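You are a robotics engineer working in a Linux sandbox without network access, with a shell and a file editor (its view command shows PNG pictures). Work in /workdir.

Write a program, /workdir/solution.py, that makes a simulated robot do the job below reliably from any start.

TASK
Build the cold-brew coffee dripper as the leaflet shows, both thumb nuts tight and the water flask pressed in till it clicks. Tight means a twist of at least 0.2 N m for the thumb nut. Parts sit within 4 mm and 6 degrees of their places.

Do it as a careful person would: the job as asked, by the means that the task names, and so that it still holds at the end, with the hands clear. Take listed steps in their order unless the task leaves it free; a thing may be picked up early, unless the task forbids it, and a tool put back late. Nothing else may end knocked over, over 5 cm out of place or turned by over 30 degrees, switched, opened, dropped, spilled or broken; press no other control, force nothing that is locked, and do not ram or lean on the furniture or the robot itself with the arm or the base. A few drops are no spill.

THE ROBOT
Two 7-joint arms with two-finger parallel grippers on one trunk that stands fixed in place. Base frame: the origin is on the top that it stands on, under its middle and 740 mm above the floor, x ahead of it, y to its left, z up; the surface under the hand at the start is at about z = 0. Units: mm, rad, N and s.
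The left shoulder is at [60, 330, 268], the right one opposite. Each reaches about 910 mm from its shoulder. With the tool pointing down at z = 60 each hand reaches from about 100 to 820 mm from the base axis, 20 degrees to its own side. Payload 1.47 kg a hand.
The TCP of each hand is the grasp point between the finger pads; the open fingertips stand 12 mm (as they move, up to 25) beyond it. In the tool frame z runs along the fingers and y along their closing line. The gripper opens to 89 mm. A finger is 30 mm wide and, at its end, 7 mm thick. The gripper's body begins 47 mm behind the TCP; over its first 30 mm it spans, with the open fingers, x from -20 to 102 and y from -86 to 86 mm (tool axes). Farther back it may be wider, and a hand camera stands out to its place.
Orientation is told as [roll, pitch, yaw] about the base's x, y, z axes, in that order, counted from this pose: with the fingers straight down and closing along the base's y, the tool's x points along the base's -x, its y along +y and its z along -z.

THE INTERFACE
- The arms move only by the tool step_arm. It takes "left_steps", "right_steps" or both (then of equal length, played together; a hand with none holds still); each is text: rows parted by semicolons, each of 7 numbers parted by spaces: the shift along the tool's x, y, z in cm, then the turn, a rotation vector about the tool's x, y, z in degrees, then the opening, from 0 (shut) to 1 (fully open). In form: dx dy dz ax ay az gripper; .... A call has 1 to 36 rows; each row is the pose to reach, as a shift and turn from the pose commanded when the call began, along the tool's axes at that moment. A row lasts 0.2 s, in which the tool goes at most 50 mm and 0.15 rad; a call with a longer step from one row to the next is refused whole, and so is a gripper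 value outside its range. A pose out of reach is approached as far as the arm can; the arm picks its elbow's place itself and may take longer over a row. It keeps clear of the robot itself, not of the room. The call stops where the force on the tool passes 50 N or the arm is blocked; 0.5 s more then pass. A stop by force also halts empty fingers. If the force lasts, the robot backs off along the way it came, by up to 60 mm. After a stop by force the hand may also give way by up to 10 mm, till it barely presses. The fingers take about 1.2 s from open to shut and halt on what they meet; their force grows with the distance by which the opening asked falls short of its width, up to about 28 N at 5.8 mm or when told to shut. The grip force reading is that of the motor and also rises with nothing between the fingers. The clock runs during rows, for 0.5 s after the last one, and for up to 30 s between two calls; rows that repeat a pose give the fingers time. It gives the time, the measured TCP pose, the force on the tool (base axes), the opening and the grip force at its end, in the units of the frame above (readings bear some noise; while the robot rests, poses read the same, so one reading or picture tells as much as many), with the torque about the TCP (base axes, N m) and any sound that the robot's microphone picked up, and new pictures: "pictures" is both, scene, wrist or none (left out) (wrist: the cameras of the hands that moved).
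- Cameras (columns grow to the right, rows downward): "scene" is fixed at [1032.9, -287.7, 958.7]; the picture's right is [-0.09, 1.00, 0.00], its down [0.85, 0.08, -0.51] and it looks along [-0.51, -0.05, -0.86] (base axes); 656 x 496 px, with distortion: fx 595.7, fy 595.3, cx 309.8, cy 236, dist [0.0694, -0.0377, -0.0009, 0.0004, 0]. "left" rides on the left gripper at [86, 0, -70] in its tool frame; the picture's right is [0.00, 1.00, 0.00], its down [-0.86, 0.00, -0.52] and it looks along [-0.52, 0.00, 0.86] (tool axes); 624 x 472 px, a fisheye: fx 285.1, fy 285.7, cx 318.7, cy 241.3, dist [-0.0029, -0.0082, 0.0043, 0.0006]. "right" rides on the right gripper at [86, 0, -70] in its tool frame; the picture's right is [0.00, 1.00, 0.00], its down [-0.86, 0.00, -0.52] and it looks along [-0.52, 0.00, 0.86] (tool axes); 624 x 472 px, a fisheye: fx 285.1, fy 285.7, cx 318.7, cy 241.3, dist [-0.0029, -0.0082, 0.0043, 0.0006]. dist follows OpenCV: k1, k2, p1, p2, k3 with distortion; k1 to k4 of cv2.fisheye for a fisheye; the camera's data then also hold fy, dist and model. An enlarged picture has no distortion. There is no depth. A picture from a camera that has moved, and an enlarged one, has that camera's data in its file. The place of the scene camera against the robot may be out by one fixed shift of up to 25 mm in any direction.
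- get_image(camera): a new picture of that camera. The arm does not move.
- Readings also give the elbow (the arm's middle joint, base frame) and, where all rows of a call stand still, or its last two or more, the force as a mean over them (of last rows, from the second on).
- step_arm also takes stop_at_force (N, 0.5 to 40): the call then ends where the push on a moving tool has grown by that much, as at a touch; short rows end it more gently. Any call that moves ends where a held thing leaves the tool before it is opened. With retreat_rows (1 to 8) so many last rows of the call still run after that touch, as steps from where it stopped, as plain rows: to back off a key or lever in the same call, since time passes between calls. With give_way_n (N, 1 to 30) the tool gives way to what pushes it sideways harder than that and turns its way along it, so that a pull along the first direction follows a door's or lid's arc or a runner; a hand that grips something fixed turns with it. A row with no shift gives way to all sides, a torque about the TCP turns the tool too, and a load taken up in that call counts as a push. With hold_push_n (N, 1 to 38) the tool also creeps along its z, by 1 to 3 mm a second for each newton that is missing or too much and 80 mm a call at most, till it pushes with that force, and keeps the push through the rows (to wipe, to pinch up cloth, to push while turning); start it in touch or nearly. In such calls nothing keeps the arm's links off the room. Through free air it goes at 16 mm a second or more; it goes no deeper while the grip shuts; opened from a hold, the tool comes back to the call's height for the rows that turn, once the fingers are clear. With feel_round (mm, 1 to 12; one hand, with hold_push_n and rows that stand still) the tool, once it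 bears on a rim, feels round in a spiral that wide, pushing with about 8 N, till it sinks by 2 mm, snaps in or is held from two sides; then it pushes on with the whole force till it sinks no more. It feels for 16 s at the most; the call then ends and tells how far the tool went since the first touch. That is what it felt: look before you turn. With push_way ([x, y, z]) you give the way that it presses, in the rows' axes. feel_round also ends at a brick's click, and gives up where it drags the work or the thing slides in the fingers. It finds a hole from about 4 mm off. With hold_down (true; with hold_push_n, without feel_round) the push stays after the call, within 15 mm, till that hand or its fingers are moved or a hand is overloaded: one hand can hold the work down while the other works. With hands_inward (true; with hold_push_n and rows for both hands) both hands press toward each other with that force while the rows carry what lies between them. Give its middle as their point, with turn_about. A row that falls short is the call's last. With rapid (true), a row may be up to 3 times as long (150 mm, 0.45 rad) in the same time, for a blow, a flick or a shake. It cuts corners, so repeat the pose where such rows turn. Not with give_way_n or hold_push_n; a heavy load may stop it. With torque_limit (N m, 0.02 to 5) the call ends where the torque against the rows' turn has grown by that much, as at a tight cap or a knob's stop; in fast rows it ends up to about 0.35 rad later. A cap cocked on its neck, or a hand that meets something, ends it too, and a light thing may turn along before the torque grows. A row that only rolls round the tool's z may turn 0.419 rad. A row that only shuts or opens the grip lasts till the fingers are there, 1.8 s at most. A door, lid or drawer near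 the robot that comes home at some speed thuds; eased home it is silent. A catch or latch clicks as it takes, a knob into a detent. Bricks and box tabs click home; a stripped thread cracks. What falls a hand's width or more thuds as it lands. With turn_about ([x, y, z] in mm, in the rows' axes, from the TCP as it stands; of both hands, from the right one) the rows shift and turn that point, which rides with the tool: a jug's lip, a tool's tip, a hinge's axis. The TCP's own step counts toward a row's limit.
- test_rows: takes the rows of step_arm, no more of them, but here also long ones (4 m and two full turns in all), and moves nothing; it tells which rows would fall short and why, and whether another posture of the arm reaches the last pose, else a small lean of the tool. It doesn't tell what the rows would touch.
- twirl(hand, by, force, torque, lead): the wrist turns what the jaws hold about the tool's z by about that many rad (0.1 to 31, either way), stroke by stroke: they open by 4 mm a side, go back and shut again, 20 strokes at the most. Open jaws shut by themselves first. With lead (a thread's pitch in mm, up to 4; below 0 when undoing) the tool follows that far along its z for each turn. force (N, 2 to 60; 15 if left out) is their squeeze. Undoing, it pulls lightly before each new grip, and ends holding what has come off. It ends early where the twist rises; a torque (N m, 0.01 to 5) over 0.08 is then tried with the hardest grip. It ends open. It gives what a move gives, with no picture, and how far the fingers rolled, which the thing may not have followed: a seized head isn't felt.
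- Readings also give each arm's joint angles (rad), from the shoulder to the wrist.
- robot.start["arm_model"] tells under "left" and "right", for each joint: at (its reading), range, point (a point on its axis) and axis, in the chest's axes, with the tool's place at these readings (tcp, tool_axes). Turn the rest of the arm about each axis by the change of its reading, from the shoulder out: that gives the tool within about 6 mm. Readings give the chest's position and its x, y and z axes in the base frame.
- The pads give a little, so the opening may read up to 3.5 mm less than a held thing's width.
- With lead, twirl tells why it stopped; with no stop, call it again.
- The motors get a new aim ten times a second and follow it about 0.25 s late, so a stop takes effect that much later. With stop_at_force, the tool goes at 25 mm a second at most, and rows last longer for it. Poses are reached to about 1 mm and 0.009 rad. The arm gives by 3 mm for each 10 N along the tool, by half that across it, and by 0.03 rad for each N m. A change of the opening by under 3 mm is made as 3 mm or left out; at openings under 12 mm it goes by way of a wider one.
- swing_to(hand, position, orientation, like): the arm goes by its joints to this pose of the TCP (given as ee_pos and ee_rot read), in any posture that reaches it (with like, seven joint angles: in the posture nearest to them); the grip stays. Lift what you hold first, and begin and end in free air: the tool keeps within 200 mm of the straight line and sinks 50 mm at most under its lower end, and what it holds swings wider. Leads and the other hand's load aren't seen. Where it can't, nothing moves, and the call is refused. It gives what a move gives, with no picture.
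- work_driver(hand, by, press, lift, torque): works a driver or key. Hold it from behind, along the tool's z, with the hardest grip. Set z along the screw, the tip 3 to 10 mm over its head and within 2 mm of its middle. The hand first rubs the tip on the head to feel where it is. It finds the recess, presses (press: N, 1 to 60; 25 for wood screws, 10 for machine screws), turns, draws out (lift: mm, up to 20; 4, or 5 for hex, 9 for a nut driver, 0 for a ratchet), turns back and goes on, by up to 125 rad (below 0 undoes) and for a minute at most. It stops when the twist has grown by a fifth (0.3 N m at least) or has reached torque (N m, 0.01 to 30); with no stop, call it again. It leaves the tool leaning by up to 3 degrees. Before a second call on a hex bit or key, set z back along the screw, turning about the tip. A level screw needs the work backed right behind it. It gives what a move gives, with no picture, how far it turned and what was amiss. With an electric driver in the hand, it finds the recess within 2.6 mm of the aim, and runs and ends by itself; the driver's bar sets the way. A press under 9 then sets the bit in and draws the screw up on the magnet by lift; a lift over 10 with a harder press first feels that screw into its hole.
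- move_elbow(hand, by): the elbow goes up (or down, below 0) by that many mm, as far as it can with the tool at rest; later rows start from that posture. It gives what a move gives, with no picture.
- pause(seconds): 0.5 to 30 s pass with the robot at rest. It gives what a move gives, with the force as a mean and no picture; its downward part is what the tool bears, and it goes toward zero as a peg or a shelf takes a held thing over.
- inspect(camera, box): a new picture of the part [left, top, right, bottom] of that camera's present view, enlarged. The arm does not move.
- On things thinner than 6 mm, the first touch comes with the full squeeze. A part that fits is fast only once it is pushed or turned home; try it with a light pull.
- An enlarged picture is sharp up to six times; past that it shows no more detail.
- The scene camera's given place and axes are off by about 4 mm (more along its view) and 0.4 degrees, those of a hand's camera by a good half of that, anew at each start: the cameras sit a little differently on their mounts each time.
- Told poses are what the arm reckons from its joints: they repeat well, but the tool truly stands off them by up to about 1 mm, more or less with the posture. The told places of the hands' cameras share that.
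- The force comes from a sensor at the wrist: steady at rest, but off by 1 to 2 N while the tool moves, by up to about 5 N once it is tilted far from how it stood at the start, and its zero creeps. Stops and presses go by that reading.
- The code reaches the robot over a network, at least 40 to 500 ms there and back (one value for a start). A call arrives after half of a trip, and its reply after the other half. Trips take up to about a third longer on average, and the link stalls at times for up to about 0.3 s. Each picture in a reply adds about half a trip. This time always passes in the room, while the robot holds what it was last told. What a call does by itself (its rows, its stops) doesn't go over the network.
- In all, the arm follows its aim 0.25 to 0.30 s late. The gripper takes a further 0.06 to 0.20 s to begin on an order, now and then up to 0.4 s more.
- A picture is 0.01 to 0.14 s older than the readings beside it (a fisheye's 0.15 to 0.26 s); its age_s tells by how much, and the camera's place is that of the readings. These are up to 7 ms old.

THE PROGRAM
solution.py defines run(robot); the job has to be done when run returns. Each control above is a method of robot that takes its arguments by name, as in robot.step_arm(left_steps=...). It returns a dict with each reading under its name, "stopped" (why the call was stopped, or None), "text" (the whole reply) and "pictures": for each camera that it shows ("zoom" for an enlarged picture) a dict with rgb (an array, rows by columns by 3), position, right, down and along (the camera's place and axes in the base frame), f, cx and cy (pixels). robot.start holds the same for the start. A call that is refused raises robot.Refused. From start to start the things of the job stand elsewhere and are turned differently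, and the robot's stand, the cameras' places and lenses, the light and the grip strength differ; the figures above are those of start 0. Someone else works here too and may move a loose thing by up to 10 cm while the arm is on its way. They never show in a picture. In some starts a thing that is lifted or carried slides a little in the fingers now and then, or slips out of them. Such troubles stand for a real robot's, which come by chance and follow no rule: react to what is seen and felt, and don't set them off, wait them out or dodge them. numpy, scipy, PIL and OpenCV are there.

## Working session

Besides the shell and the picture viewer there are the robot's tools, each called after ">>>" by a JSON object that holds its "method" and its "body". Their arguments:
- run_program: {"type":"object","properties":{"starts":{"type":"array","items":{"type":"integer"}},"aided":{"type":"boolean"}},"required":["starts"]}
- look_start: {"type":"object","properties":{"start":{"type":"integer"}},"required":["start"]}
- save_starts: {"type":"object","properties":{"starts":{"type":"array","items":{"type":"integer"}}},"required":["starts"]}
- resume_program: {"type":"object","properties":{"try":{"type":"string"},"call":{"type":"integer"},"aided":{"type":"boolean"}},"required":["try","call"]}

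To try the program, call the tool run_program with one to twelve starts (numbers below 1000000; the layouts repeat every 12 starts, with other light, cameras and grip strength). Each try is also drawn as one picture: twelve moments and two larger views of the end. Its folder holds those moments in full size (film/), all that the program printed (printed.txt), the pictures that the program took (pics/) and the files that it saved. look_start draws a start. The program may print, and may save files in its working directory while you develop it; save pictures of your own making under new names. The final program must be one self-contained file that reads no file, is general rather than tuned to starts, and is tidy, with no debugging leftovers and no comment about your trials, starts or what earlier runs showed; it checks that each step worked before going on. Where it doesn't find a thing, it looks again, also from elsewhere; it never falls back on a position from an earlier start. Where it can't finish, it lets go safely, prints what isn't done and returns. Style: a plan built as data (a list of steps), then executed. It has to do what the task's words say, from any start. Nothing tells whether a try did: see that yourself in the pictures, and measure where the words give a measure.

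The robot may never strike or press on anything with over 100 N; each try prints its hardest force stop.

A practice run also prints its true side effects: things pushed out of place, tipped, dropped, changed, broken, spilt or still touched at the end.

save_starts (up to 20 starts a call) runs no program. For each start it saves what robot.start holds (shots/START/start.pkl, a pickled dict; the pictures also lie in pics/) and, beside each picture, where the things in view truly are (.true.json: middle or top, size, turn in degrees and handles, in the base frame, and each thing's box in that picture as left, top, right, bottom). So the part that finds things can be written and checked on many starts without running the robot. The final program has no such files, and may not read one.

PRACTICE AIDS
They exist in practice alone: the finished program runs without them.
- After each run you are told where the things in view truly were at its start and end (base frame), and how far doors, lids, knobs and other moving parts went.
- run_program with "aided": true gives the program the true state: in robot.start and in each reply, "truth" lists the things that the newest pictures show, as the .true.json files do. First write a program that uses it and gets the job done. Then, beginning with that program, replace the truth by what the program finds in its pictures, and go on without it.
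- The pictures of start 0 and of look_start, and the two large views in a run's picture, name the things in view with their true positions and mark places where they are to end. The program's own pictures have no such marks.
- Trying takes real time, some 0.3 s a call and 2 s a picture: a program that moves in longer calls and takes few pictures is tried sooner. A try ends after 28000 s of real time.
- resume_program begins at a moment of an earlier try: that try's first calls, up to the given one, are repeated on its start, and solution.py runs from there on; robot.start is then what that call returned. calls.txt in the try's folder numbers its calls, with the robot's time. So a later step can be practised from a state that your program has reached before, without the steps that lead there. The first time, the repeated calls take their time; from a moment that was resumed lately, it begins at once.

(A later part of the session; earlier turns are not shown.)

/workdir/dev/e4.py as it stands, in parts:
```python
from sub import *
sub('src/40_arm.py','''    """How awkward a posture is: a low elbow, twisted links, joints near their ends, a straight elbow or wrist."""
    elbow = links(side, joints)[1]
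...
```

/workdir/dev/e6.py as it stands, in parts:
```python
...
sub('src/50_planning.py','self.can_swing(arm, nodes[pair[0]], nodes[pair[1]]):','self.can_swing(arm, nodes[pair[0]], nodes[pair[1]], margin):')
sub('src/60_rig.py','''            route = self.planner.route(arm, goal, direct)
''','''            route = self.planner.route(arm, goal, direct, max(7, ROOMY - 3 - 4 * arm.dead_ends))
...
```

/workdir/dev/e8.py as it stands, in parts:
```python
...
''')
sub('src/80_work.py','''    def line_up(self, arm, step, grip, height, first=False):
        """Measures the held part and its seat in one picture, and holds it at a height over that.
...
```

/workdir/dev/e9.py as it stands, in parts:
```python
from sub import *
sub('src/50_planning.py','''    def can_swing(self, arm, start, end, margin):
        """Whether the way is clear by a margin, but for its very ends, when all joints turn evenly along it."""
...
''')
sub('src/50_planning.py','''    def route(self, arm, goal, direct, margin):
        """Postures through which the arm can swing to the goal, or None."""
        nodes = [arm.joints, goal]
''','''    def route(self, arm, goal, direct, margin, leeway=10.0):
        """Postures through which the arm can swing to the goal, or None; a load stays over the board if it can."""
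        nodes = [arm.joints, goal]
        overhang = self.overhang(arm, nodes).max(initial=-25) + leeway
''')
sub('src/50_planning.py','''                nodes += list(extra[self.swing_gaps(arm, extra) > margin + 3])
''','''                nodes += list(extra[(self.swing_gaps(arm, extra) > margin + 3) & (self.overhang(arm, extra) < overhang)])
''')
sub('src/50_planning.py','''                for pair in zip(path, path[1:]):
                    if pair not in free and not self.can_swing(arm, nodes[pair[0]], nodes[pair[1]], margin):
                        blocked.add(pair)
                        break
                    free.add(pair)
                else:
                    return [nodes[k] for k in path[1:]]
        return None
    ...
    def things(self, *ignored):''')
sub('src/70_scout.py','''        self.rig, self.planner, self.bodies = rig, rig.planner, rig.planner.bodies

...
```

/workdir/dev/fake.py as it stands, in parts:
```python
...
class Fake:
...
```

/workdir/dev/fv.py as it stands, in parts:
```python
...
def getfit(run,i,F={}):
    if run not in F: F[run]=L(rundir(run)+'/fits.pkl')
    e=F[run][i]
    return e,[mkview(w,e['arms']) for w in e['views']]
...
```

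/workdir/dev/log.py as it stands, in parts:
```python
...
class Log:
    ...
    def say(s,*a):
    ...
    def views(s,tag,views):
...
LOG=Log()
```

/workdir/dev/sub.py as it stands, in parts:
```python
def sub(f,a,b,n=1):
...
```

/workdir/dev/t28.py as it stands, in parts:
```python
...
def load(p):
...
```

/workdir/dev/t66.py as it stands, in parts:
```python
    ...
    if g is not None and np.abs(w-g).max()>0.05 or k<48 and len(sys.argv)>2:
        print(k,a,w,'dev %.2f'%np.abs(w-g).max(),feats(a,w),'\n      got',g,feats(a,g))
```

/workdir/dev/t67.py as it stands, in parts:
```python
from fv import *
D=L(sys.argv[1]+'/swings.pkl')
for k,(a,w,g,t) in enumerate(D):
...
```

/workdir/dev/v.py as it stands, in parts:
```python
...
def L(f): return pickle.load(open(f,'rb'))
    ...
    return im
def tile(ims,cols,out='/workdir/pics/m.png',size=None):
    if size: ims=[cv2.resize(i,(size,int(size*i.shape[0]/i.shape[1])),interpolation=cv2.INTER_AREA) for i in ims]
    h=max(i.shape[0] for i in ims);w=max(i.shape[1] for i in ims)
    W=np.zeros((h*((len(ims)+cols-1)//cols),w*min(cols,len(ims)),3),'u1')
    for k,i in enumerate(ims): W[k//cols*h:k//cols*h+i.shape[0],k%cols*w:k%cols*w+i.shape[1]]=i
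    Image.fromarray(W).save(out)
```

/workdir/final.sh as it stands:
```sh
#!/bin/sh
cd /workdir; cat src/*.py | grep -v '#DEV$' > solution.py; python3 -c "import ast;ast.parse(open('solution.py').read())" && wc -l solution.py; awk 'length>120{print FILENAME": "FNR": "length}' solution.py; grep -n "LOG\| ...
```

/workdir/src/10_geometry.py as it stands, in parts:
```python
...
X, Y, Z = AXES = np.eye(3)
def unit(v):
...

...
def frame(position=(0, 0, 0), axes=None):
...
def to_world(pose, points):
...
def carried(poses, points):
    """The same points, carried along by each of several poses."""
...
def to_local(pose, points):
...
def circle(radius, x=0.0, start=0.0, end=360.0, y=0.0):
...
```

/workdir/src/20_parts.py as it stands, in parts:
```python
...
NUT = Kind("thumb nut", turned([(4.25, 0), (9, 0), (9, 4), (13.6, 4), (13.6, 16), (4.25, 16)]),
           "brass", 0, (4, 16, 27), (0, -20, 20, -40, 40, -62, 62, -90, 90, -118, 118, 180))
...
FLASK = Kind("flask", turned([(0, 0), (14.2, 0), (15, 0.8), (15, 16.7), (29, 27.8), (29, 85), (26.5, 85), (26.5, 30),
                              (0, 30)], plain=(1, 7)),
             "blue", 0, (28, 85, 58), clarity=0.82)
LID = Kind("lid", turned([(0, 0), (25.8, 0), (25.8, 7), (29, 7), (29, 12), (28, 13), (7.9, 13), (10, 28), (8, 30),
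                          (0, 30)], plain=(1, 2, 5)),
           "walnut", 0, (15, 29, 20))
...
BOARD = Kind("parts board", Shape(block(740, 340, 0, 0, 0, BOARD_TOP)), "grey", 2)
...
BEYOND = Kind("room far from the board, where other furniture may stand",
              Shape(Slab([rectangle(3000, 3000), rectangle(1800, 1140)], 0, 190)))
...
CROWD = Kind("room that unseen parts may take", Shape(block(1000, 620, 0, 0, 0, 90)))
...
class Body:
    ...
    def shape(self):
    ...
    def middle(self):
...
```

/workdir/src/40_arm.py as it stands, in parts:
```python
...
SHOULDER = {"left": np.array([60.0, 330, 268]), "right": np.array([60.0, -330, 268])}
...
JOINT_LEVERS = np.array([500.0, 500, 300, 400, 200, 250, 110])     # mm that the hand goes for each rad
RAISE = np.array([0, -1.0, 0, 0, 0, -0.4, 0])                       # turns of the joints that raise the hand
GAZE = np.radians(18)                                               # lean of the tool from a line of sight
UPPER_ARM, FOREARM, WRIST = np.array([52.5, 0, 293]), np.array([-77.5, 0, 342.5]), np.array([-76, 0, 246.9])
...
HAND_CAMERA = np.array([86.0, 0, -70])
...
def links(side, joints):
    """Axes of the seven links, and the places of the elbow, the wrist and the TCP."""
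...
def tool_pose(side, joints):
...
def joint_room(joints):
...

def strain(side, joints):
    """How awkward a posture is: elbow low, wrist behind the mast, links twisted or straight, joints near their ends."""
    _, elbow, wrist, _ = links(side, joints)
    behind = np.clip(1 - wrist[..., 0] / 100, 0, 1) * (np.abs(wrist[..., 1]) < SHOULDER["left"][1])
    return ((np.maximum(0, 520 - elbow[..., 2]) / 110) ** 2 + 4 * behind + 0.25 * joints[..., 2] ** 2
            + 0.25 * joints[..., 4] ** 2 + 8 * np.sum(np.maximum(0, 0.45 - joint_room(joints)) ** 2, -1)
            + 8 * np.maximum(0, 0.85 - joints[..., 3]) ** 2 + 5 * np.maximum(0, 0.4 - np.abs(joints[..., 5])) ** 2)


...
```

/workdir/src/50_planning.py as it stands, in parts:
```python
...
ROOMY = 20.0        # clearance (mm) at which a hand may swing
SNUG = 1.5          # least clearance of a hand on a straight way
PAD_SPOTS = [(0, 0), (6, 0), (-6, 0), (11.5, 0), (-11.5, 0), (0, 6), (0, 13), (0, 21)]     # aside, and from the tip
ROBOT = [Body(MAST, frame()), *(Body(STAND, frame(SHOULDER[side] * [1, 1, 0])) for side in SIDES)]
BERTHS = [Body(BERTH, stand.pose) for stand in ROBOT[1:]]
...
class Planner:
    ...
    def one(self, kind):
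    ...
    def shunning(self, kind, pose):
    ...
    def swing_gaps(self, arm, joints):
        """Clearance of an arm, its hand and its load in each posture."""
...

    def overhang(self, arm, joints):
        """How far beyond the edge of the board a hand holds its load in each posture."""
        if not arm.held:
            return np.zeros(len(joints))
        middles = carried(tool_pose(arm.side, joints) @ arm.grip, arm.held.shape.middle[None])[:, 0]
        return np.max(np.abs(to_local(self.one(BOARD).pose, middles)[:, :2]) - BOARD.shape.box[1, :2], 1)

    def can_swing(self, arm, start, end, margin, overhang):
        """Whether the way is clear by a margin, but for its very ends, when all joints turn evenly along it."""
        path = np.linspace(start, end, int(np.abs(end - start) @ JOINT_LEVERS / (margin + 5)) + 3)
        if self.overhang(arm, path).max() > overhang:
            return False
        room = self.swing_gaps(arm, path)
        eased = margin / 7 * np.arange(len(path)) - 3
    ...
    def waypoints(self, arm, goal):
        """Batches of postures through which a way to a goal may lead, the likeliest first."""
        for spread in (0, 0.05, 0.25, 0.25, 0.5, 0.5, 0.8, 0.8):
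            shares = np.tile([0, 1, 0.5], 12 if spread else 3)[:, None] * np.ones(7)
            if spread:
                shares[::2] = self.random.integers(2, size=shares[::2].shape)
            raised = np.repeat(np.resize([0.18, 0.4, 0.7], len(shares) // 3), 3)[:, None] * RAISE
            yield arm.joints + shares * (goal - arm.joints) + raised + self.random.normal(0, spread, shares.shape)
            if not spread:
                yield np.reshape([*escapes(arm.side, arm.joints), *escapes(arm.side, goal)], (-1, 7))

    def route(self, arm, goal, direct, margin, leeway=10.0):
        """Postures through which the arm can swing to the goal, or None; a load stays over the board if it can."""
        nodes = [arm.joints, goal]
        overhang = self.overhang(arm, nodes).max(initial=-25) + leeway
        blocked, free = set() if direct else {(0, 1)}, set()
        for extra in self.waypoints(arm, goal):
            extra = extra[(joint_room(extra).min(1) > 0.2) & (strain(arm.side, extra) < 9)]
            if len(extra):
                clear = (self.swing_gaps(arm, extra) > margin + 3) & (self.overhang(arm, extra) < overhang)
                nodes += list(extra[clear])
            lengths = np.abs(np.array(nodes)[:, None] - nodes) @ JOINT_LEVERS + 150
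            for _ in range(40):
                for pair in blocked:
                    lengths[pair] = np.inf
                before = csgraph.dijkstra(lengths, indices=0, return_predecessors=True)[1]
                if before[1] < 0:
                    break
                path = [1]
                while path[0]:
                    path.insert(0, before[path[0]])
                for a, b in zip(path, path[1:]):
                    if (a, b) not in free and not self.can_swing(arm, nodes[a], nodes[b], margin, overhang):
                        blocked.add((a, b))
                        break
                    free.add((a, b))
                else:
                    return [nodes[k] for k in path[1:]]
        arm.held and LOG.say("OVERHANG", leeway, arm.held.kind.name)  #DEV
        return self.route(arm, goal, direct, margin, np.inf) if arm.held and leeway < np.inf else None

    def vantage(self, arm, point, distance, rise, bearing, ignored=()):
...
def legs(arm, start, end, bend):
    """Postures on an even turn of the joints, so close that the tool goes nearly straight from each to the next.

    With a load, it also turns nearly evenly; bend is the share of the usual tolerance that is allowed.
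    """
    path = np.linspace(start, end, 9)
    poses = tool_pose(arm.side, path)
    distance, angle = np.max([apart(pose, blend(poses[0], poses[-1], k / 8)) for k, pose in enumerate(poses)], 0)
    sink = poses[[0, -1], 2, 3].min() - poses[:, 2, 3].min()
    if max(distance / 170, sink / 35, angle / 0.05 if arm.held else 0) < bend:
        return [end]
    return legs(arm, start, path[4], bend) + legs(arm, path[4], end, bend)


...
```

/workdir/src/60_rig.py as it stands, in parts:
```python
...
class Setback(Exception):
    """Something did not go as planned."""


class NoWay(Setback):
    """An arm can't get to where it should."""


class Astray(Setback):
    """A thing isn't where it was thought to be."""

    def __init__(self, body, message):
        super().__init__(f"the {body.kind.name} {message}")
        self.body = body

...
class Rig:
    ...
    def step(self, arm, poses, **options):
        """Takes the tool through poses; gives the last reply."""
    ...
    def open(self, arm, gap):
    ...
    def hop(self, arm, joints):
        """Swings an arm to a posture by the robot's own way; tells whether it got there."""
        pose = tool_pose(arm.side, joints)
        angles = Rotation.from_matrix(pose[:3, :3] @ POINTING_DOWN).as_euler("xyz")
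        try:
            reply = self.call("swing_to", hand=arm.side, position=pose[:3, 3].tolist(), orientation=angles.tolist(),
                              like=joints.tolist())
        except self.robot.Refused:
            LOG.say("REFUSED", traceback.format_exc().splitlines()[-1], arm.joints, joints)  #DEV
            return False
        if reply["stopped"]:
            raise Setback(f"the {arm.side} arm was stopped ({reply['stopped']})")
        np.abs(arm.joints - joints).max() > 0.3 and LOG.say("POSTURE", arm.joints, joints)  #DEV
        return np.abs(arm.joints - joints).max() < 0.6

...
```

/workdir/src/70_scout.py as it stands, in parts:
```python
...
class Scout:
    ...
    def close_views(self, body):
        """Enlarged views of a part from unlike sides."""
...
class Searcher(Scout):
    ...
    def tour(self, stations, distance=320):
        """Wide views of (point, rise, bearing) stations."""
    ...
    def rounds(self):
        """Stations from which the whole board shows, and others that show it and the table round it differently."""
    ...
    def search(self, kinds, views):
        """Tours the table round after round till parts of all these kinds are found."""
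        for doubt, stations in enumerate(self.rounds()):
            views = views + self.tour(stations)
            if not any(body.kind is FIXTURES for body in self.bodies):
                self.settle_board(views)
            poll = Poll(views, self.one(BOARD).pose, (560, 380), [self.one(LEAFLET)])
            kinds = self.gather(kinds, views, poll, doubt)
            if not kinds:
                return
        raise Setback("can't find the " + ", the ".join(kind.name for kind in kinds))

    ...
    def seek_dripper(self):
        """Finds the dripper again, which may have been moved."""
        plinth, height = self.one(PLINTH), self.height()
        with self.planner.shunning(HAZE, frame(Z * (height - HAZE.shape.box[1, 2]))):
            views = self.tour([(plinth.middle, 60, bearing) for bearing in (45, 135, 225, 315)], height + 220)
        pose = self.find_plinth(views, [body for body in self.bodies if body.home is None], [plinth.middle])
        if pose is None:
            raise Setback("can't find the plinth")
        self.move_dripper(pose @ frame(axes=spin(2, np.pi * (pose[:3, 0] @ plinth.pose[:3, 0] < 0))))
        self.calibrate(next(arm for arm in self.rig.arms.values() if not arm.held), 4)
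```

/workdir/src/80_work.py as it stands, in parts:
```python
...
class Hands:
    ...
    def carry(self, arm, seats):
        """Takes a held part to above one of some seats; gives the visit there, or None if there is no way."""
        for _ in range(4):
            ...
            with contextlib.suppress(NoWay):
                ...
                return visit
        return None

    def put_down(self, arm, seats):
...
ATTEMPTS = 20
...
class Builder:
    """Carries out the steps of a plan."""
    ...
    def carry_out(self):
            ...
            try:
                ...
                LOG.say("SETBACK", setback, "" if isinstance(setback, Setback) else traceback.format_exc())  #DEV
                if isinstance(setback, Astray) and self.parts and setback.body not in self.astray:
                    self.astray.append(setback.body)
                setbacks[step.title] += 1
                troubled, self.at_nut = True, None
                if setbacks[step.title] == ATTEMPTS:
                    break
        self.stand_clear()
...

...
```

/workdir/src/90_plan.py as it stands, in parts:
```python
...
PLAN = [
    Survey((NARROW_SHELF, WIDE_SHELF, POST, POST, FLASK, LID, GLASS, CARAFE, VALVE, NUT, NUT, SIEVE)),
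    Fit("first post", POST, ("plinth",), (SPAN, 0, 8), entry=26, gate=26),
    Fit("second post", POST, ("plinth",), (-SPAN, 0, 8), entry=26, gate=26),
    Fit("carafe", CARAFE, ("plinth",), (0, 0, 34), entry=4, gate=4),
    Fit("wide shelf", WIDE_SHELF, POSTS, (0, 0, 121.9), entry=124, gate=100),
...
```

>>> {"method": "run_program", "body": {"starts": [8], "aided": true}}

```text
start 8: the program ran to its end; ended at 3064 s after 1702 calls; force stops 0; side effects: none; picture: runs/036_start8/film.png
truly, at the start (base frame, mm): stepped post middle [438.0, -184.0, 27.0], turned 53.0 degrees; stepped post middle [484.0, -138.0, 27.0], turned 53.0 degrees; small carafe middle [178.0, -286.0, 45.0], turned -22.0 degrees; wide shelf middle [509.0, -396.0, 24.0], turned -135.0 degrees; grounds glass middle [234.0, -169.0, 46.0], turned 165.0 degrees; drip sieve middle [130.0, 48.0, 27.0], turned 14.0 degrees; narrow shelf middle [587.0, -474.0, 24.0], turned -135.0 degrees; drip valve middle [83.0, -175.0, 23.0], turned 176.0 degrees; flask lid middle [212.0, 96.0, 26.0], turned 147.0 degrees; thumb nut middle [507.0, -81.0, 11.0], turned 122.0 degrees; thumb nut middle [767.0, -332.0, 8.0], turned 25.0 degrees; water flask middle [250.0, 9.0, 40.0], turned -169.0 degrees; dripper parts board middle [396.0, -226.0, 20.0], turned 135.0 degrees; dripper leaflet middle [368.0, -650.0, 133.0], turned 144.0 degrees; dripper plinth middle [354.0, -269.0, 30.0], turned 135.0 degrees
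truly, at the end (base frame, mm): stepped post middle [438.0, -184.0, 27.0], turned 53.0 degrees; stepped post middle [484.0, -138.0, 27.0], turned 53.0 degrees; small carafe middle [178.0, -286.0, 45.0], turned -22.0 degrees; wide shelf middle [509.0, -396.0, 24.0], turned -135.0 degrees; grounds glass middle [234.0, -169.0, 46.0], turned 165.0 degrees; drip sieve middle [130.0, 48.0, 27.0], turned 14.0 degrees; narrow shelf middle [587.0, -474.0, 24.0], turned -135.0 degrees; drip valve middle [83.0, -175.0, 23.0], turned 176.0 degrees; flask lid middle [212.0, 96.0, 26.0], turned 147.0 degrees; thumb nut middle [507.0, -81.0, 11.0], turned 122.0 degrees; thumb nut middle [767.0, -332.0, 8.0], turned 25.0 degrees; water flask middle [250.0, 9.0, 40.0], turned -169.0 degrees
1700 3 78
```

```bash
cd /workdir/dev; cat > t68.py <<'E'
from fv import *
D=L(sys.argv[1]+'/swings.pkl')
A=np.array([d[0] for d in D]); W=np.array([d[1] for d in D]); dev=np.array([9 if d[2] is None else np.abs(d[1]-d[2]).max() for d in D])
_,e,wr,tc=links('right',W)
bad=dev>0.2
for lo,hi in zip(np.arange(-1.8,0.5,0.15),np.arange(-1.65,0.65,0.15)):
    m=(W[:,1]>=lo)&(W[:,1]<hi)
    if m.any(): print('q2 %.2f..%.2f n %d bad %d  >0.6: %d'%(lo,hi,m.sum(),bad[m].sum(),(dev[m]>0.6).sum()))
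for k in np.flatnonzero(bad):
    if abs(W[k,1])>0.2 and W[k,1]>-1.25: print(k,W[k].round(2),'elbow',e[k].round(),'wrist',wr[k].round(),'tcp',tc[k].round(),'dev %.2f'%dev[k],'step %.2f'%np.abs(W[k]-A[k]).max())
import matplotlib; matplotlib.use('Agg'); import matplotlib.pyplot as plt
f,ax=plt.subplots(2,3,figsize=(16,10))
for a,(x,y,n) in zip(ax.flat,((W[:,0],W[:,1],'q1,q2'),(W[:,3],W[:,1],'q4,q2'),(W[:,2],W[:,1],'q3,q2'),(W[:,5],W[:,1],'q6,q2'),(e[:,0],e[:,1],'elbow xy'),(np.hypot(wr[:,0]-60,wr[:,1]+330),wr[:,2],'wrist r,z'))):
    a.scatter(x[~bad],y[~bad],s=5,c='g'); a.scatter(x[bad],y[bad],s=16,c='r'); a.set_title(n)
plt.tight_layout(); plt.savefig('/workdir/pics/m.png',dpi=90)
E
python3 t68.py ../runs/036_start8 2>&1 | cut -c1-200 | head -70
```

```text
q2 -1.80..-1.65 n 3 bad 1  >0.6: 1
q2 -1.65..-1.50 n 15 bad 6  >0.6: 4
q2 -1.50..-1.35 n 25 bad 12  >0.6: 6
q2 -1.35..-1.20 n 102 bad 23  >0.6: 8
q2 -1.20..-1.05 n 139 bad 9  >0.6: 6
q2 -1.05..-0.90 n 187 bad 6  >0.6: 3
q2 -0.90..-0.75 n 237 bad 2  >0.6: 0
q2 -0.75..-0.60 n 250 bad 0  >0.6: 0
q2 -0.60..-0.45 n 234 bad 0  >0.6: 0
q2 -0.45..-0.30 n 181 bad 0  >0.6: 0
q2 -0.30..-0.15 n 150 bad 0  >0.6: 0
q2 -0.15..-0.00 n 101 bad 9  >0.6: 0
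q2 -0.00..0.15 n 50 bad 13  >0.6: 0
q2 0.15..0.30 n 18 bad 0  >0.6: 0
q2 0.30..0.45 n 8 bad 0  >0.6: 0
68 [-0.91 -1.04 -0.39  2.53 -0.39  0.44 -0.65] elbow [ -97. -162.  457.] wrist [  26. -479.  546.] tcp [ 134. -712.  522.] dev 0.53 step 0.62
145 [-0.56 -1.2   0.33  1.63  0.17  1.59  0.77] elbow [-148. -181.  420.] wrist [ -34. -121.  747.] tcp [ 206. -202.  696.] dev 0.43 step 0.38
333 [ 0.06 -1.09  0.56  1.74 -0.56  1.72 -0.15] elbow [-181. -317.  442.] wrist [ -74. -124.  715.] tcp [ 161. -224.  679.] dev 0.89 step 0.51
390 [-0.47 -1.08 -0.05  2.28 -0.12  1.22 -0.56] elbow [-149. -226.  452.] wrist [ 104. -371.  648.] tcp [ 288. -492.  513.] dev 2.60 step 0.47
444 [-0.02 -1.16 -0.55  2.89  1.36  1.55 -1.  ] elbow [-191. -353.  426.] wrist [ 148. -443.  428.] tcp [ 275. -224.  482.] dev 9.00 step 0.54
573 [-0.34 -1.21 -0.6   2.41  1.06  0.62 -0.46] elbow [-194. -271.  412.] wrist [   9. -515.  561.] tcp [ 238. -615.  629.] dev 0.40 step 0.52
574 [-0.38 -1.19 -0.72  2.48  1.18  0.31 -1.06] elbow [-191. -266.  414.] wrist [   4. -538.  521.] tcp [ 183. -721.  556.] dev 0.42 step 0.69
623 [ 0.69 -1.23 -0.37  2.31  1.02  0.87  0.11] elbow [-128. -510.  413.] wrist [ 142. -429.  622.] tcp [ 279. -222.  693.] dev 0.56 step 0.68
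657 [ 0.8  -1.13  0.2   1.98 -0.99  1.8  -0.12] elbow [-118. -497.  438.] wrist [ -27. -304.  717.] tcp [ 218. -366.  664.] dev 0.66 step 0.42
729 [-0.12 -0.83  0.73  1.89 -0.85  1.63 -1.41] elbow [-124. -272.  494.] wrist [103. -65. 664.] tcp [ 303. -226.  642.] dev 0.49 step 0.66
746 [-0.75 -1.04  0.7   2.24 -0.49  1.63 -0.4 ] elbow [ -86. -148.  452.] wrist [ 238. -171.  584.] tcp [ 274. -406.  483.] dev 0.25 step 0.67
769 [-0.75 -0.8  -0.59  1.78  0.53  2.16 -1.28] elbow [ -92. -229.  503.] wrist [ -77. -508.  717.] tcp [ 125. -465.  562.] dev 0.21 step 0.71
803 [ 1.01 -1.16 -0.57  1.72  0.36  0.77 -2.08] elbow [ -49. -557.  427.] wrist [ 162. -577.  707.] tcp [ 342. -440.  832.] dev 1.01 step 0.67
869 [-0.03 -1.24 -0.55  2.45  0.34  1.6   0.06] elbow [-203. -351.  406.] wrist [  73. -504.  559.] tcp [ 245. -367.  424.] dev 0.28 step 0.67
884 [-0.75 -0.92 -0.03  2.19 -1.12  0.85 -0.1 ] elbow [ -87. -194.  488.] wrist [ 128. -411.  662.] tcp [ 206. -657.  667.] dev 1.79 step 0.51
948 [-0.25 -1.07  0.18  1.97 -0.5   0.98  0.09] elbow [-162. -264.  455.] wrist [  64. -257.  723.] tcp [ 295. -370.  747.] dev 2.08 step 0.58
1004 [ 0.3  -1.22 -0.52  2.02  0.81  1.33  0.69] elbow [-180. -432.  411.] wrist [  38. -541.  663.] tcp [ 220. -365.  715.] dev 0.33 step 0.69
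1269 [ 0.03 -1.17  0.24  2.15  0.16  1.3   0.87] elbow [-190. -325.  430.] wrist [  45. -240.  677.] tcp [ 276. -201.  569.] dev 0.43 step 0.57
1276 [ 0.35 -0.96  0.2   2.21 -0.1   0.37  1.21] elbow [-142. -393.  478.] wrist [ 114. -232.  656.] tcp [ 334. -112.  720.] dev 2.32 step 0.70
1282 [-0.97 -1.17  0.66  2.32 -0.95  0.93  2.5 ] elbow [ -56. -102.  420.] wrist [ 241. -210.  572.] tcp [ 346. -439.  629.] dev 0.22 step 0.61
1351 [-0.9  -1.25  0.6   2.62  0.81  0.46  0.15] elbow [ -81. -105.  402.] wrist [ 216. -262.  505.] tcp [ 432. -403.  494.] dev 0.77 step 0.54
1378 [ 1.09 -1.2  -0.67  2.06 -1.4   0.94  0.61] elbow [ -30. -575.  411.] wrist [ 240. -512.  627.] tcp [ 498. -503.  620.] dev 0.35 step 0.61
1406 [ 0.41 -1.21  0.32  2.15 -0.14  0.85 -0.15] elbow [-182. -416.  419.] wrist [ -16. -233.  668.] tcp [ 213. -115.  691.] dev 0.55 step 0.56
1533 [ 1.01 -0.91 -0.62  1.84  0.51  1.36  1.49] elbow [ -23. -521.  481.] wrist [ 248. -469.  698.] tcp [ 337. -230.  658.] dev 0.45 step 0.52
1538 [-0.35 -1.21  0.48  2.44 -1.22  1.6   2.07] elbow [-173. -219.  416.] wrist [ 141. -197.  572.] tcp [ 190. -447.  615.] dev 3.18 step 0.59
1554 [-0.29 -1.22 -0.47  2.09  0.14  0.39  0.9 ] elbow [-195. -279.  413.] wrist [ -48. -482.  659.] tcp [ 122. -630.  786.] dev 0.98 step 0.36
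1582 [ 1.27 -1.02  0.13  2.32 -1.32  1.55  0.09] elbow [ -14. -541.  465.] wrist [  40. -236.  631.] tcp [ 296. -200.  621.] dev 3.13 step 0.69
Traceback (most recent call last):
  File "/workdir/dev/t68.py", line 11, in <module>
    import matplotlib; matplotlib.use('Agg'); import matplotlib.pyplot as plt
    ^^^^^^^^^^^^^^^^^
ModuleNotFoundError: No module named 'matplotlib'
```

```bash
cd /workdir/dev; cat > t69.py <<'E'
from fv import *
import re
D=L('../runs/036_start8/swings.pkl')
A=np.array([d[0] for d in D]); W=np.array([d[1] for d in D]); dev=np.array([9 if d[2] is None else np.abs(d[1]-d[2]).max() for d in D])
keep=np.abs(W[:,1])>0.2; A,W,dev=A[keep],W[keep],dev[keep]
bad=dev>0.2
def F(W):
    _,e,wr,tc=links('right',W); s=SHOULDER['right']
    ax=unit(wr-s); v=e-s; v=unit(v-(v*ax).sum(1)[:,None]*ax); up=unit(Z-ax[:,2:]*ax)
    sw=np.arctan2((np.cross(up,v)*ax).sum(1),(up*v).sum(1))
    P=tool_pose('right',W)
    return dict(q1=W[:,0],q2=W[:,1],q3=W[:,2],q4=W[:,3],q5=W[:,4],q6=W[:,5],q7=W[:,6],swivel=sw,elev=np.arcsin(ax[:,2]),wr=np.hypot(*(wr-s)[:,:2].T),tz=tc[:,2],tr=np.hypot(*(tc-s)[:,:2].T),toolz=P[:,2,2])
f=F(W); f['step']=np.abs(W-A).max(1)
# goal postures of real runs
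G=[]
for d in sorted(glob.glob('/workdir/runs/033_start12[0-7]')):
    for e in L(d+'/fits.pkl'):
        for w in e['views']:
            if w.get('arms'): G.append(w['arms']['right'][1])
G=np.array(G); g=F(G)
print('goals',len(G),'q2<-.75: %.2f, <-1: %.2f'%((G[:,1]<-.75).mean(),(G[:,1]<-1).mean()),'elev pct',np.percentile(g['elev'],[50,90,99,100]))
def panel(x,y):
    im=np.full((440,590,3),255,'u1'); X=f[x]; Y=f[y]; lo=np.array([X.min(),Y.min()]); hi=np.array([X.max(),Y.max()])
    if x in g and y in g:
        lo=np.minimum(lo,[g[x].min(),g[y].min()]); hi=np.maximum(hi,[g[x].max(),g[y].max()])
    px=lambda a,b:(int(30+530*(a-lo[0])/(hi[0]-lo[0])),int(410-380*(b-lo[1])/(hi[1]-lo[1])))
    if x in g and y in g:
        for a,b in zip(g[x],g[y]): cv2.circle(im,px(a,b),1,(0,0,255),-1)
    for a,b in zip(X[~bad],Y[~bad]): cv2.circle(im,px(a,b),1,(0,150,0),-1)
    for a,b in zip(X[bad],Y[bad]): cv2.circle(im,px(a,b),3,(255,0,0),-1)
    cv2.putText(im,f'x {x} {lo[0]:.2f}..{hi[0]:.2f}  y {y} {lo[1]:.2f}..{hi[1]:.2f}',(4,18),0,.55,(0,0,0),1,cv2.LINE_AA); return im
ims=[panel(*p) for p in (('elev','q2'),('swivel','elev'),('q4','q2'),('toolz','q2'),('step','q2'),('q1','q2'))]
cv2.imwrite('/workdir/pics/m.png',np.vstack([np.hstack(ims[:3]),np.hstack(ims[3:])])[...,::-1])
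E
python3 t69.py 2>&1 | cut -c1-200 | head
```

```text
goals 1480 q2<-.75: 0.15, <-1: 0.01 elev pct [0.617 1.017 1.107 1.113]
```

View /workdir/pics/m.png

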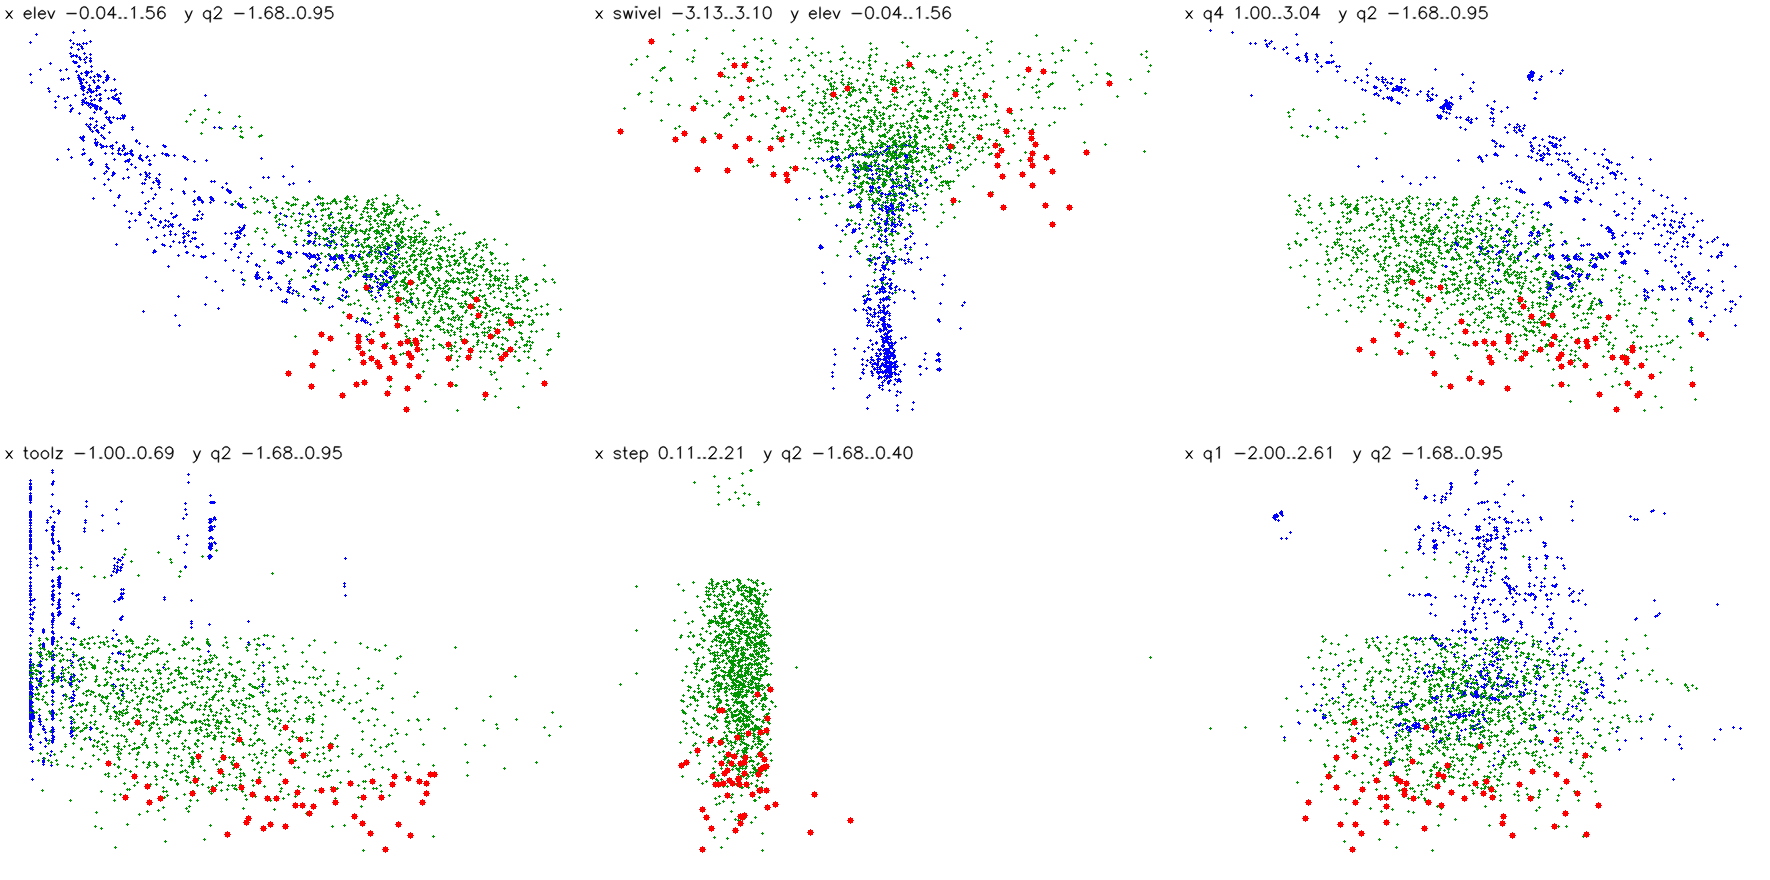

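```bash
cd /workdir/dev; cat > t70.py <<'E'
from fv import *
import re
def up(W,side='right'):
    _,e,wr,tc=links(side,W); s=SHOULDER[side]; ax=unit(wr-s); v=e-s
    return unit(v-(v*ax).sum(-1)[...,None]*ax)[...,2]
def sw(W):
    _,e,wr,tc=links('right',W); s=SHOULDER['right']; ax=unit(wr-s)
    return np.arccos(np.clip(up(W)/np.hypot(ax[:,0],ax[:,1]),-1,1)),np.arcsin(ax[:,2])
for run in ('036','034'):
    D=L(f'../runs/{run}_start8/swings.pkl')
    A=np.array([d[0] for d in D]); W=np.array([d[1] for d in D]); dev=np.array([9 if d[2] is None else np.abs(d[1]-d[2]).max() for d in D])
    keep=np.abs(W[:,1])>0.2; A,W,dev=A[keep],W[keep],dev[keep]; bad=dev>0.2; u=up(W)
    print(run,'up of bad',np.sort(u[bad])[::-1][:14].round(2))
    for t in (0.2,0.3,0.35,0.4,0.45,0.5,0.6): print('   >',t,'n',(u>t).sum(),'bad',bad[u>t].sum())
    if run=='034': print(np.c_[np.array(sw(W[bad])).T,np.abs(W-A)[bad].max(1)].round(2))
rows=[]
for d in sorted(glob.glob('/workdir/runs/0[23]*_start*')):
    try: lines=open(d+'/log.txt').read().splitlines()
    except: continue
    for k,l in enumerate(lines):
        if l.startswith('POSTURE') and 'swing_to r' in lines[k-1]:
            got,want=[np.array(x.split(),float) for x in re.findall(r'\[(.*?)\]',l)]
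            if abs(want[1])>0.15: rows.append(want)
print('runs',len(rows),np.sort(up(np.array(rows)))[::-1][:24].round(2))
G=[]
for d in sorted(glob.glob('/workdir/runs/033_start1*')):
    for e in L(d+'/fits.pkl')[:170]:
        for w in e['views']:
            if w.get('arms'): G.append(w['arms']['right'][1])
G=np.array(G); print('goals',np.percentile(up(G),[0,0.5,1,2,5,10,25,50]).round(2))
E
python3 t70.py 2>&1 | cut -c1-200 | head -40; cat t15b.sh; sed -n 1,60p t15.py
```

```text
036 up of bad [0.47 0.35 0.27 0.26 0.24 0.23 0.23 0.22 0.22 0.21 0.19 0.15 0.15 0.14]
   > 0.2 n 1058 bad 10
   > 0.3 n 843 bad 2
   > 0.35 n 738 bad 2
   > 0.4 n 626 bad 1
   > 0.45 n 525 bad 1
   > 0.5 n 399 bad 0
   > 0.6 n 190 bad 0
034 up of bad [0.57 0.47 0.45 0.44 0.44 0.36]
   > 0.2 n 363 bad 6
   > 0.3 n 297 bad 6
   > 0.35 n 251 bad 6
   > 0.4 n 190 bad 5
   > 0.45 n 138 bad 2
   > 0.5 n 86 bad 1
   > 0.6 n 12 bad 0
[[0.79 0.89 1.21]
 [0.49 1.16 1.01]
 [0.37 1.08 3.56]
 [0.07 0.97 3.53]
 [0.14 1.08 0.99]
 [0.38 1.07 3.45]]
runs 67 [0.34 0.32 0.32 0.3  0.3  0.3  0.29 0.29 0.29 0.29 0.29 0.19 0.17 0.16 0.11 0.11 0.11 0.11 0.11 0.11 0.11 0.1  0.08 0.08]
goals [0.17 0.37 0.39 0.42 0.47 0.5  0.62 0.82]
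#!/bin/sh
cd /workdir/dev; python3 t15.py "$@" 2>&1 | uniq | cut -c1-600
"""dry run of the executor on a kinematic fake, vision stubbed"""
import v,sv,fake,os
from sv import *
exec(open('log.py').read(),v.__dict__); LOG=v.LOG; LOG.save=lambda:None
REF=L('ref.pkl')
def one(s):
    LOG.lines.clear(); t0=time.time()
    class F(fake.Fake):
        def step_arm(f,**k):
            r=super().step_arm(**k); side='left' if 'left_steps' in k else 'right'; a=b.rig.arms[side]
            r['stopped']=None; r['text']='heard: snap' if k.get('stop_at_force')==32 else ''
            if r[side+'_finger_gap']==0:
                r[side+'_finger_gap']=min([x for x in b.bodies if x.kind.grip],key=lambda x:np.linalg.norm(to_world(x.pose,Z*np.mean(x.kind.grip[:2]))-a.pose[:3,3])).kind.grip[2]
            return r
        def twirl(f,**k): return dict(f.r,stopped='the twist at the wrist rose to the torque asked for')
    robot=F(s); robot.r.update(stopped=None,text=''); b=Builder(robot,PLAN)
    def survey(kinds):
        ref=[Body(BYNAME[n],p) for n,p,a in REF[s]]; board=[x for x in ref if x.kind is BOARD][0]
        b.bodies[:]=[Body(TABLE,board.pose),*ref]
        if not any(x.kind is FIXTURES for x in ref): b.bodies.append(Body(FIXTURES,board.pose))
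        if not any(x.kind is LEAFLET for x in ref): b.bodies.append(Body(LEAFLET,frame((348,-666,0),spin(2,np.radians(140)))))
        b.scout.one(PLINTH).home=np.eye(4)
        b.planner.shunned[1:]=[Body(BEYOND,board.pose)]
        for a in b.rig.arms.values(): a.calibrated=True
    b.scout.survey=survey
    for n in ('track','track_held','track_dripper','examine'): setattr(b.scout,n,lambda *a:True)
    b.scout.seek=lambda kind,poses,near:b.bodies.append(Body(kind,poses[0]))
    b.rig.close_up=lambda *a:1
    def descend(arm,seat,gate):
        st=next((x for x in PLAN if x not in b.done)); rest=getattr(st,'rest',0) if gate else (-2 if arm.held.tilt>1 else 0)
        b.rig.step(arm,[shifted(arm.pose,(rest-height_over(arm,seat))*Z)])
    b.hands.descend=descend
    left=b.carry_out()
    sw=[l for l in LOG.lines if 'swing_to' in l]
    return f"{s} left {len(left)} swings {len(sw)} left-arm {sum('swing_to l' in l for l in sw)} {time.time()-t0:.0f}s relays {sum(l.startswith('RELAY') for l in LOG.lines)} "+' | '.join(l[:400] for l in LOG.lines if l.startswith(('SETBACK','NOWAY','OVERHANG')))
if __name__=='__main__':
    from multiprocessing import Pool
    for r in Pool(2).imap(one,[int(a) for a in sys.argv[1:]]): print(r)
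```

```bash
cd /workdir; cp -r src dev/src_033; cd dev; cat sub.py; cat > e1.py <<'E'
from sub import *
sub('src/40_arm.py','''RAISE = np.array([0, -1.0, 0, 0, 0, -0.4, 0])                       # turns of the joints that raise the hand
''','''RAISES = np.array([[0, -1.0, 0, 0, 0, -0.4, 0], [0, 0, 0, -1.3, 0, 0.7, 0]])    # turns that raise the hand
''')
sub('src/40_arm.py','''def strain(side, joints):
''','''def droop(side, joints):
    """How far the elbow is from pointing up off the line from the shoulder to the wrist: 0 if it does, 1 if level."""
    _, elbow, wrist, _ = links(side, joints)
    line = wrist - SHOULDER[side]
    return 1 - unit(np.cross(line, np.cross(elbow - SHOULDER[side], line)))[..., 2]


def strain(side, joints):
''')
sub('src/50_planning.py','''SNUG = 1.5          # least clearance of a hand on a straight way
''','''SNUG = 1.5          # least clearance of a hand on a straight way
DROOPY = 0.64       # droop of the elbow beyond which the robot may swing to another posture than the one asked for
''')
sub('src/50_planning.py','''    def overhang(self, arm, joints):
        """How far beyond the edge of the board a hand holds its load in each posture."""
        if not arm.held:
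            return np.zeros(len(joints))
        middles = carried(tool_pose(arm.side, joints) @ arm.grip, arm.held.shape.middle[None])[:, 0]
        return np.max(np.abs(to_local(self.one(BOARD).pose, middles)[:, :2]) - BOARD.shape.box[1, :2], 1)

    def can_swing(self, arm, start, end, margin, overhang):
        """Whether the way is clear by a margin, but for its very ends, when all joints turn evenly along it."""
        path = np.linspace(start, end, int(np.abs(end - start) @ JOINT_LEVERS / (margin + 5)) + 3)
        if self.overhang(arm, path).max() > overhang:
            return False
''','''    def risks(self, arm, joints):
        """For each posture, how far (mm) a load is held beyond the edge of the board, and how far the elbow droops."""
        overhang = np.zeros(len(joints))
        if arm.held:
            middles = carried(tool_pose(arm.side, joints) @ arm.grip, arm.held.shape.middle[None])[:, 0]
            overhang = np.max(np.abs(to_local(self.one(BOARD).pose, middles)[:, :2]) - BOARD.shape.box[1, :2], 1)
        return np.column_stack([overhang, droop(arm.side, joints)])

    def can_swing(self, arm, start, end, margin, bounds):
        """Whether the way is clear by a margin, but for its very ends, when all joints turn evenly along it."""
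        path = np.linspace(start, end, int(np.abs(end - start) @ JOINT_LEVERS / (margin + 5)) + 3)
        if np.any(self.risks(arm, path) > bounds):
            return False
''')
sub('src/50_planning.py','''            shares = np.tile([0, 1, 0.5], 12 if spread else 3)[:, None] * np.ones(7)
            if spread:
                shares[::2] = self.random.integers(2, size=shares[::2].shape)
            raised = np.repeat(np.resize([0.18, 0.4, 0.7], len(shares) // 3), 3)[:, None] * RAISE
''','''            shares = np.tile([0, 1, 0.5], 18 if spread else 6)[:, None] * np.ones(7)
            if spread:
                shares[::2] = self.random.integers(2, size=shares[::2].shape)
            raised = np.resize([amount * turn for turn in RAISES for amount in np.repeat([0.18, 0.4, 0.7], 3)],
                               shares.shape)
''')
sub('src/50_planning.py','''    def route(self, arm, goal, direct, margin, leeway=10.0):
        """Postures through which the arm can swing to the goal, or None; a load stays over the board if it can."""
        nodes = [arm.joints, goal]
        overhang = self.overhang(arm, nodes).max(initial=-25) + leeway
        blocked, free = set() if direct else {(0, 1)}, set()
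        for extra in self.waypoints(arm, goal):
            extra = extra[(joint_room(extra).min(1) > 0.2) & (strain(arm.side, extra) < 9)]
            if len(extra):
                clear = (self.swing_gaps(arm, extra) > margin + 3) & (self.overhang(arm, extra) < overhang)
                nodes += list(extra[clear])
''','''    def route(self, arm, goal, direct, margin):
        """Postures through which the arm can swing to the goal with as little risk as it can, or None."""
        bounds = np.maximum(self.risks(arm, [arm.joints, goal]).max(0) + [10, 0.03], [-15, DROOPY])
        for leeway in ((0, 0), (0, 0.15), (np.inf, np.inf)):
            if route := self.route_within(arm, goal, direct, margin, bounds + leeway):
                leeway[1] and LOG.say("LEEWAY", leeway, arm.held and arm.held.kind.name)  #DEV
                return route
        return None

    def route_within(self, arm, goal, direct, margin, bounds):
        nodes = [arm.joints, goal]
        blocked, free = set() if direct else {(0, 1)}, set()
        for extra in self.waypoints(arm, goal):
            extra = extra[(joint_room(extra).min(1) > 0.2) & (strain(arm.side, extra) < 9)]
            if len(extra):
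                clear = (self.swing_gaps(arm, extra) > margin + 3) & np.all(self.risks(arm, extra) < bounds, 1)
                nodes += list(extra[clear])
''')
sub('src/50_planning.py','''nodes[b], margin, overhang):''','''nodes[b], margin, bounds):''')
sub('src/50_planning.py','''        arm.held and LOG.say("OVERHANG", leeway, arm.held.kind.name)  #DEV
        return self.route(arm, goal, direct, margin, np.inf) if arm.held and leeway < np.inf else None
''','''        return None
''')
sub('src/50_planning.py','''    With a load, it also turns nearly evenly; bend is the share of the usual tolerance that is allowed.
    """''','''    With a load, it also turns nearly evenly, and where the elbow droops, no joint turns far; bend is the share of the
    usual tolerance that is allowed.
    """''')
sub('src/50_planning.py','''    if max(distance / 170, sink / 35, angle / 0.05 if arm.held else 0) < bend:''','''    turn = np.abs(end - start).max() * (droop(arm.side, end) > 0.45)
    if max(distance / 170, sink / 35, turn / 0.9, angle / 0.05 if arm.held else 0) < bend:''')
sub('src/60_rig.py','''    """Something did not go as planned."""

''','''    """Something did not go as planned."""
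    weight = 1      # how many attempts it uses up


class Lost(Setback):
    """A whole search didn't bring a thing to light."""
    weight = 7


class Knock(Setback):
    """A swinging arm met something."""

''')
sub('src/60_rig.py','''            raise Setback(f"the {arm.side} arm was stopped ({reply['stopped']})")
''','''            raise Knock(f"the {arm.side} arm was stopped ({reply['stopped']})")
        droop(arm.side, joints) > DROOPY and LOG.say("DROOP", droop(arm.side, joints))  #DEV
''')
sub('src/70_scout.py','''raise Setback("can't find the " +''','''raise Lost("can't find the " +''')
sub('src/70_scout.py','''raise Setback("can't find the plinth")''','''raise Lost("can't find the plinth")''')
sub('src/80_work.py','''                if isinstance(setback, Astray) and self.parts and setback.body not in self.astray:
                    self.astray.append(setback.body)
                setbacks[step.title] += 1
                troubled, self.at_nut = True, None
                if setbacks[step.title] == ATTEMPTS:
''','''                if isinstance(setback, (Astray, Knock)) and self.parts:
                    body = setback.body if isinstance(setback, Astray) else self.parts["plinth"]
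                    self.astray += [body] * (body not in self.astray)
                setbacks[step.title] += getattr(setback, "weight", 1)
                troubled, self.at_nut = True, None
                if setbacks[step.title] >= ATTEMPTS:
''')
E
python3 e1.py; sed -i "s/startswith(('SETBACK','NOWAY','OVERHANG'))/startswith(('SETBACK','NOWAY','OVERHANG','LEEWAY','DROOP'))/" t15.py; cd ..; ./final.sh; grep -n "def unit" -A4 src/10_geometry.py; (time dev/t15b.sh 0 1 2 3 4 5 6 7) 2>&1 | tail -20
```

```text
def sub(f,a,b,n=1):
    f='/workdir/'+f; s=open(f).read(); assert a in s,(f,a); open(f,'w').write(s.replace(a,b,n))
2586 solution.py
6:def unit(v):
7-    v = np.asarray(v, float)
8-    return v / (np.linalg.norm(v, axis=-1, keepdims=True) + 1e-12)
9-
10-
0 left 0 swings 66 left-arm 1 27s relays 0 DROOP 0.69 | DROOP 0.67 | DROOP 0.65
1 left 0 swings 68 left-arm 2 45s relays 1 
2 left 0 swings 62 left-arm 1 58s relays 1 
3 left 0 swings 60 left-arm 2 30s relays 0 
4 left 0 swings 61 left-arm 2 22s relays 0 
5 left 0 swings 88 left-arm 2 77s relays 1 LEEWAY (inf, inf) carafe
6 left 0 swings 73 left-arm 2 52s relays 1 LEEWAY (inf, inf) flask | DROOP 0.65
7 left 0 swings 70 left-arm 2 39s relays 1 

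real	3m9.499s
user	5m48.361s
sys	0m0.295s
```

```bash
cd /workdir/dev; cat > e2.py <<'E'
from sub import *
sub('src/50_planning.py','''((0, 0), (0, 0.15), (np.inf, np.inf)):''','''((0, 0), (0, 0.15), (np.inf, 0.15), (np.inf, np.inf)):''')
E
python3 e2.py; cat > t71.py <<'E'
"""tours round a built dripper on the fake: t71.py srcdir"""
import sys,glob,pickle,time,numpy as np,fake,cv2
src=sys.argv[1]
exec(''.join(open(f).read() for f in sorted(glob.glob(src+'/*.py')))); exec(open('log.py').read()); LOG.save=lambda:None
def up(side,W):
    _,e,wr,tc=links(side,W); ax=unit(wr-SHOULDER[side]); v=e-SHOULDER[side]; return unit(v-(v*ax).sum(-1)[...,None]*ax)[...,2]
BYNAME={k.name:k for k in list(globals().values()) if isinstance(k,Kind)}
t=pickle.load(open('/workdir/runs/033_start128/views.pkl','rb'))['tour'][25]
for tall in (0,1):
    robot=fake.Fake(8); robot.r.update(stopped=None,text=''); B=Builder(robot,PLAN)
    B.bodies[:]=[Body(BYNAME[n],p) for n,p in t['bodies']]
    if tall:
        B.planner.one(FLASK).pose=frame((354,-269,255)); B.planner.one(LID).pose=frame((354,-269,333))
    B.planner.shunned[1:]=[Body(BEYOND,B.planner.one(BOARD).pose)]
    for a in B.rig.arms.values(): a.calibrated=True
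    B.rig.picture=lambda *a:1; B.rig.close_up=lambda c,p:type('V',(),dict(eye=to_world(B.rig.arms[c].pose,HAND_CAMERA)))
    hops=[]; hop=B.rig.hop
    def h(arm,j): hops.append((up(arm.side,j),np.abs(j-arm.joints).max())); return hop(arm,j)
    B.rig.hop=h; LOG.lines.clear(); t0=time.time(); rng=np.random.default_rng(0); n=0
    with B.planner.shunning(CROWD,B.planner.one(BOARD).pose):
        for st in B.scout.rounds(): n+=len(B.scout.tour(st))
        for k in range(10): n+=len(B.scout.close_views(Body(NUT,frame([354,-269,20]+rng.uniform(-200,200,3)*[1,1,0]))))
    H=np.array(hops)
    print(src,tall,'views',n,'hops',len(H),'lift<.35:',(H[:,0]<.35).sum(),'<.25:',(H[:,0]<.25).sum(),'noway',sum(l.startswith('NOWAY') for l in LOG.lines),'leeway',[l[7:] for l in LOG.lines if l.startswith('LEEWAY')],'%.0fs'%(time.time()-t0),flush=True)
E
(timeout 560 python3 t71.py src_033 2>&1 | tail -5 | cut -c1-300) & (timeout 560 python3 t71.py ../src 2>&1 | tail -5 | cut -c1-300); wait
```

```text
../src 0 views 57 hops 125 lift<.35: 7 <.25: 0 noway 0 leeway [] 22s
../src 1 views 57 hops 134 lift<.35: 17 <.25: 1 noway 0 leeway ['(0, 0.15) None'] 49s
src_033 0 views 57 hops 95 lift<.35: 11 <.25: 5 noway 0 leeway [] 36s
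src_033 1 views 57 hops 105 lift<.35: 14 <.25: 8 noway 3 leeway [] 53s
```

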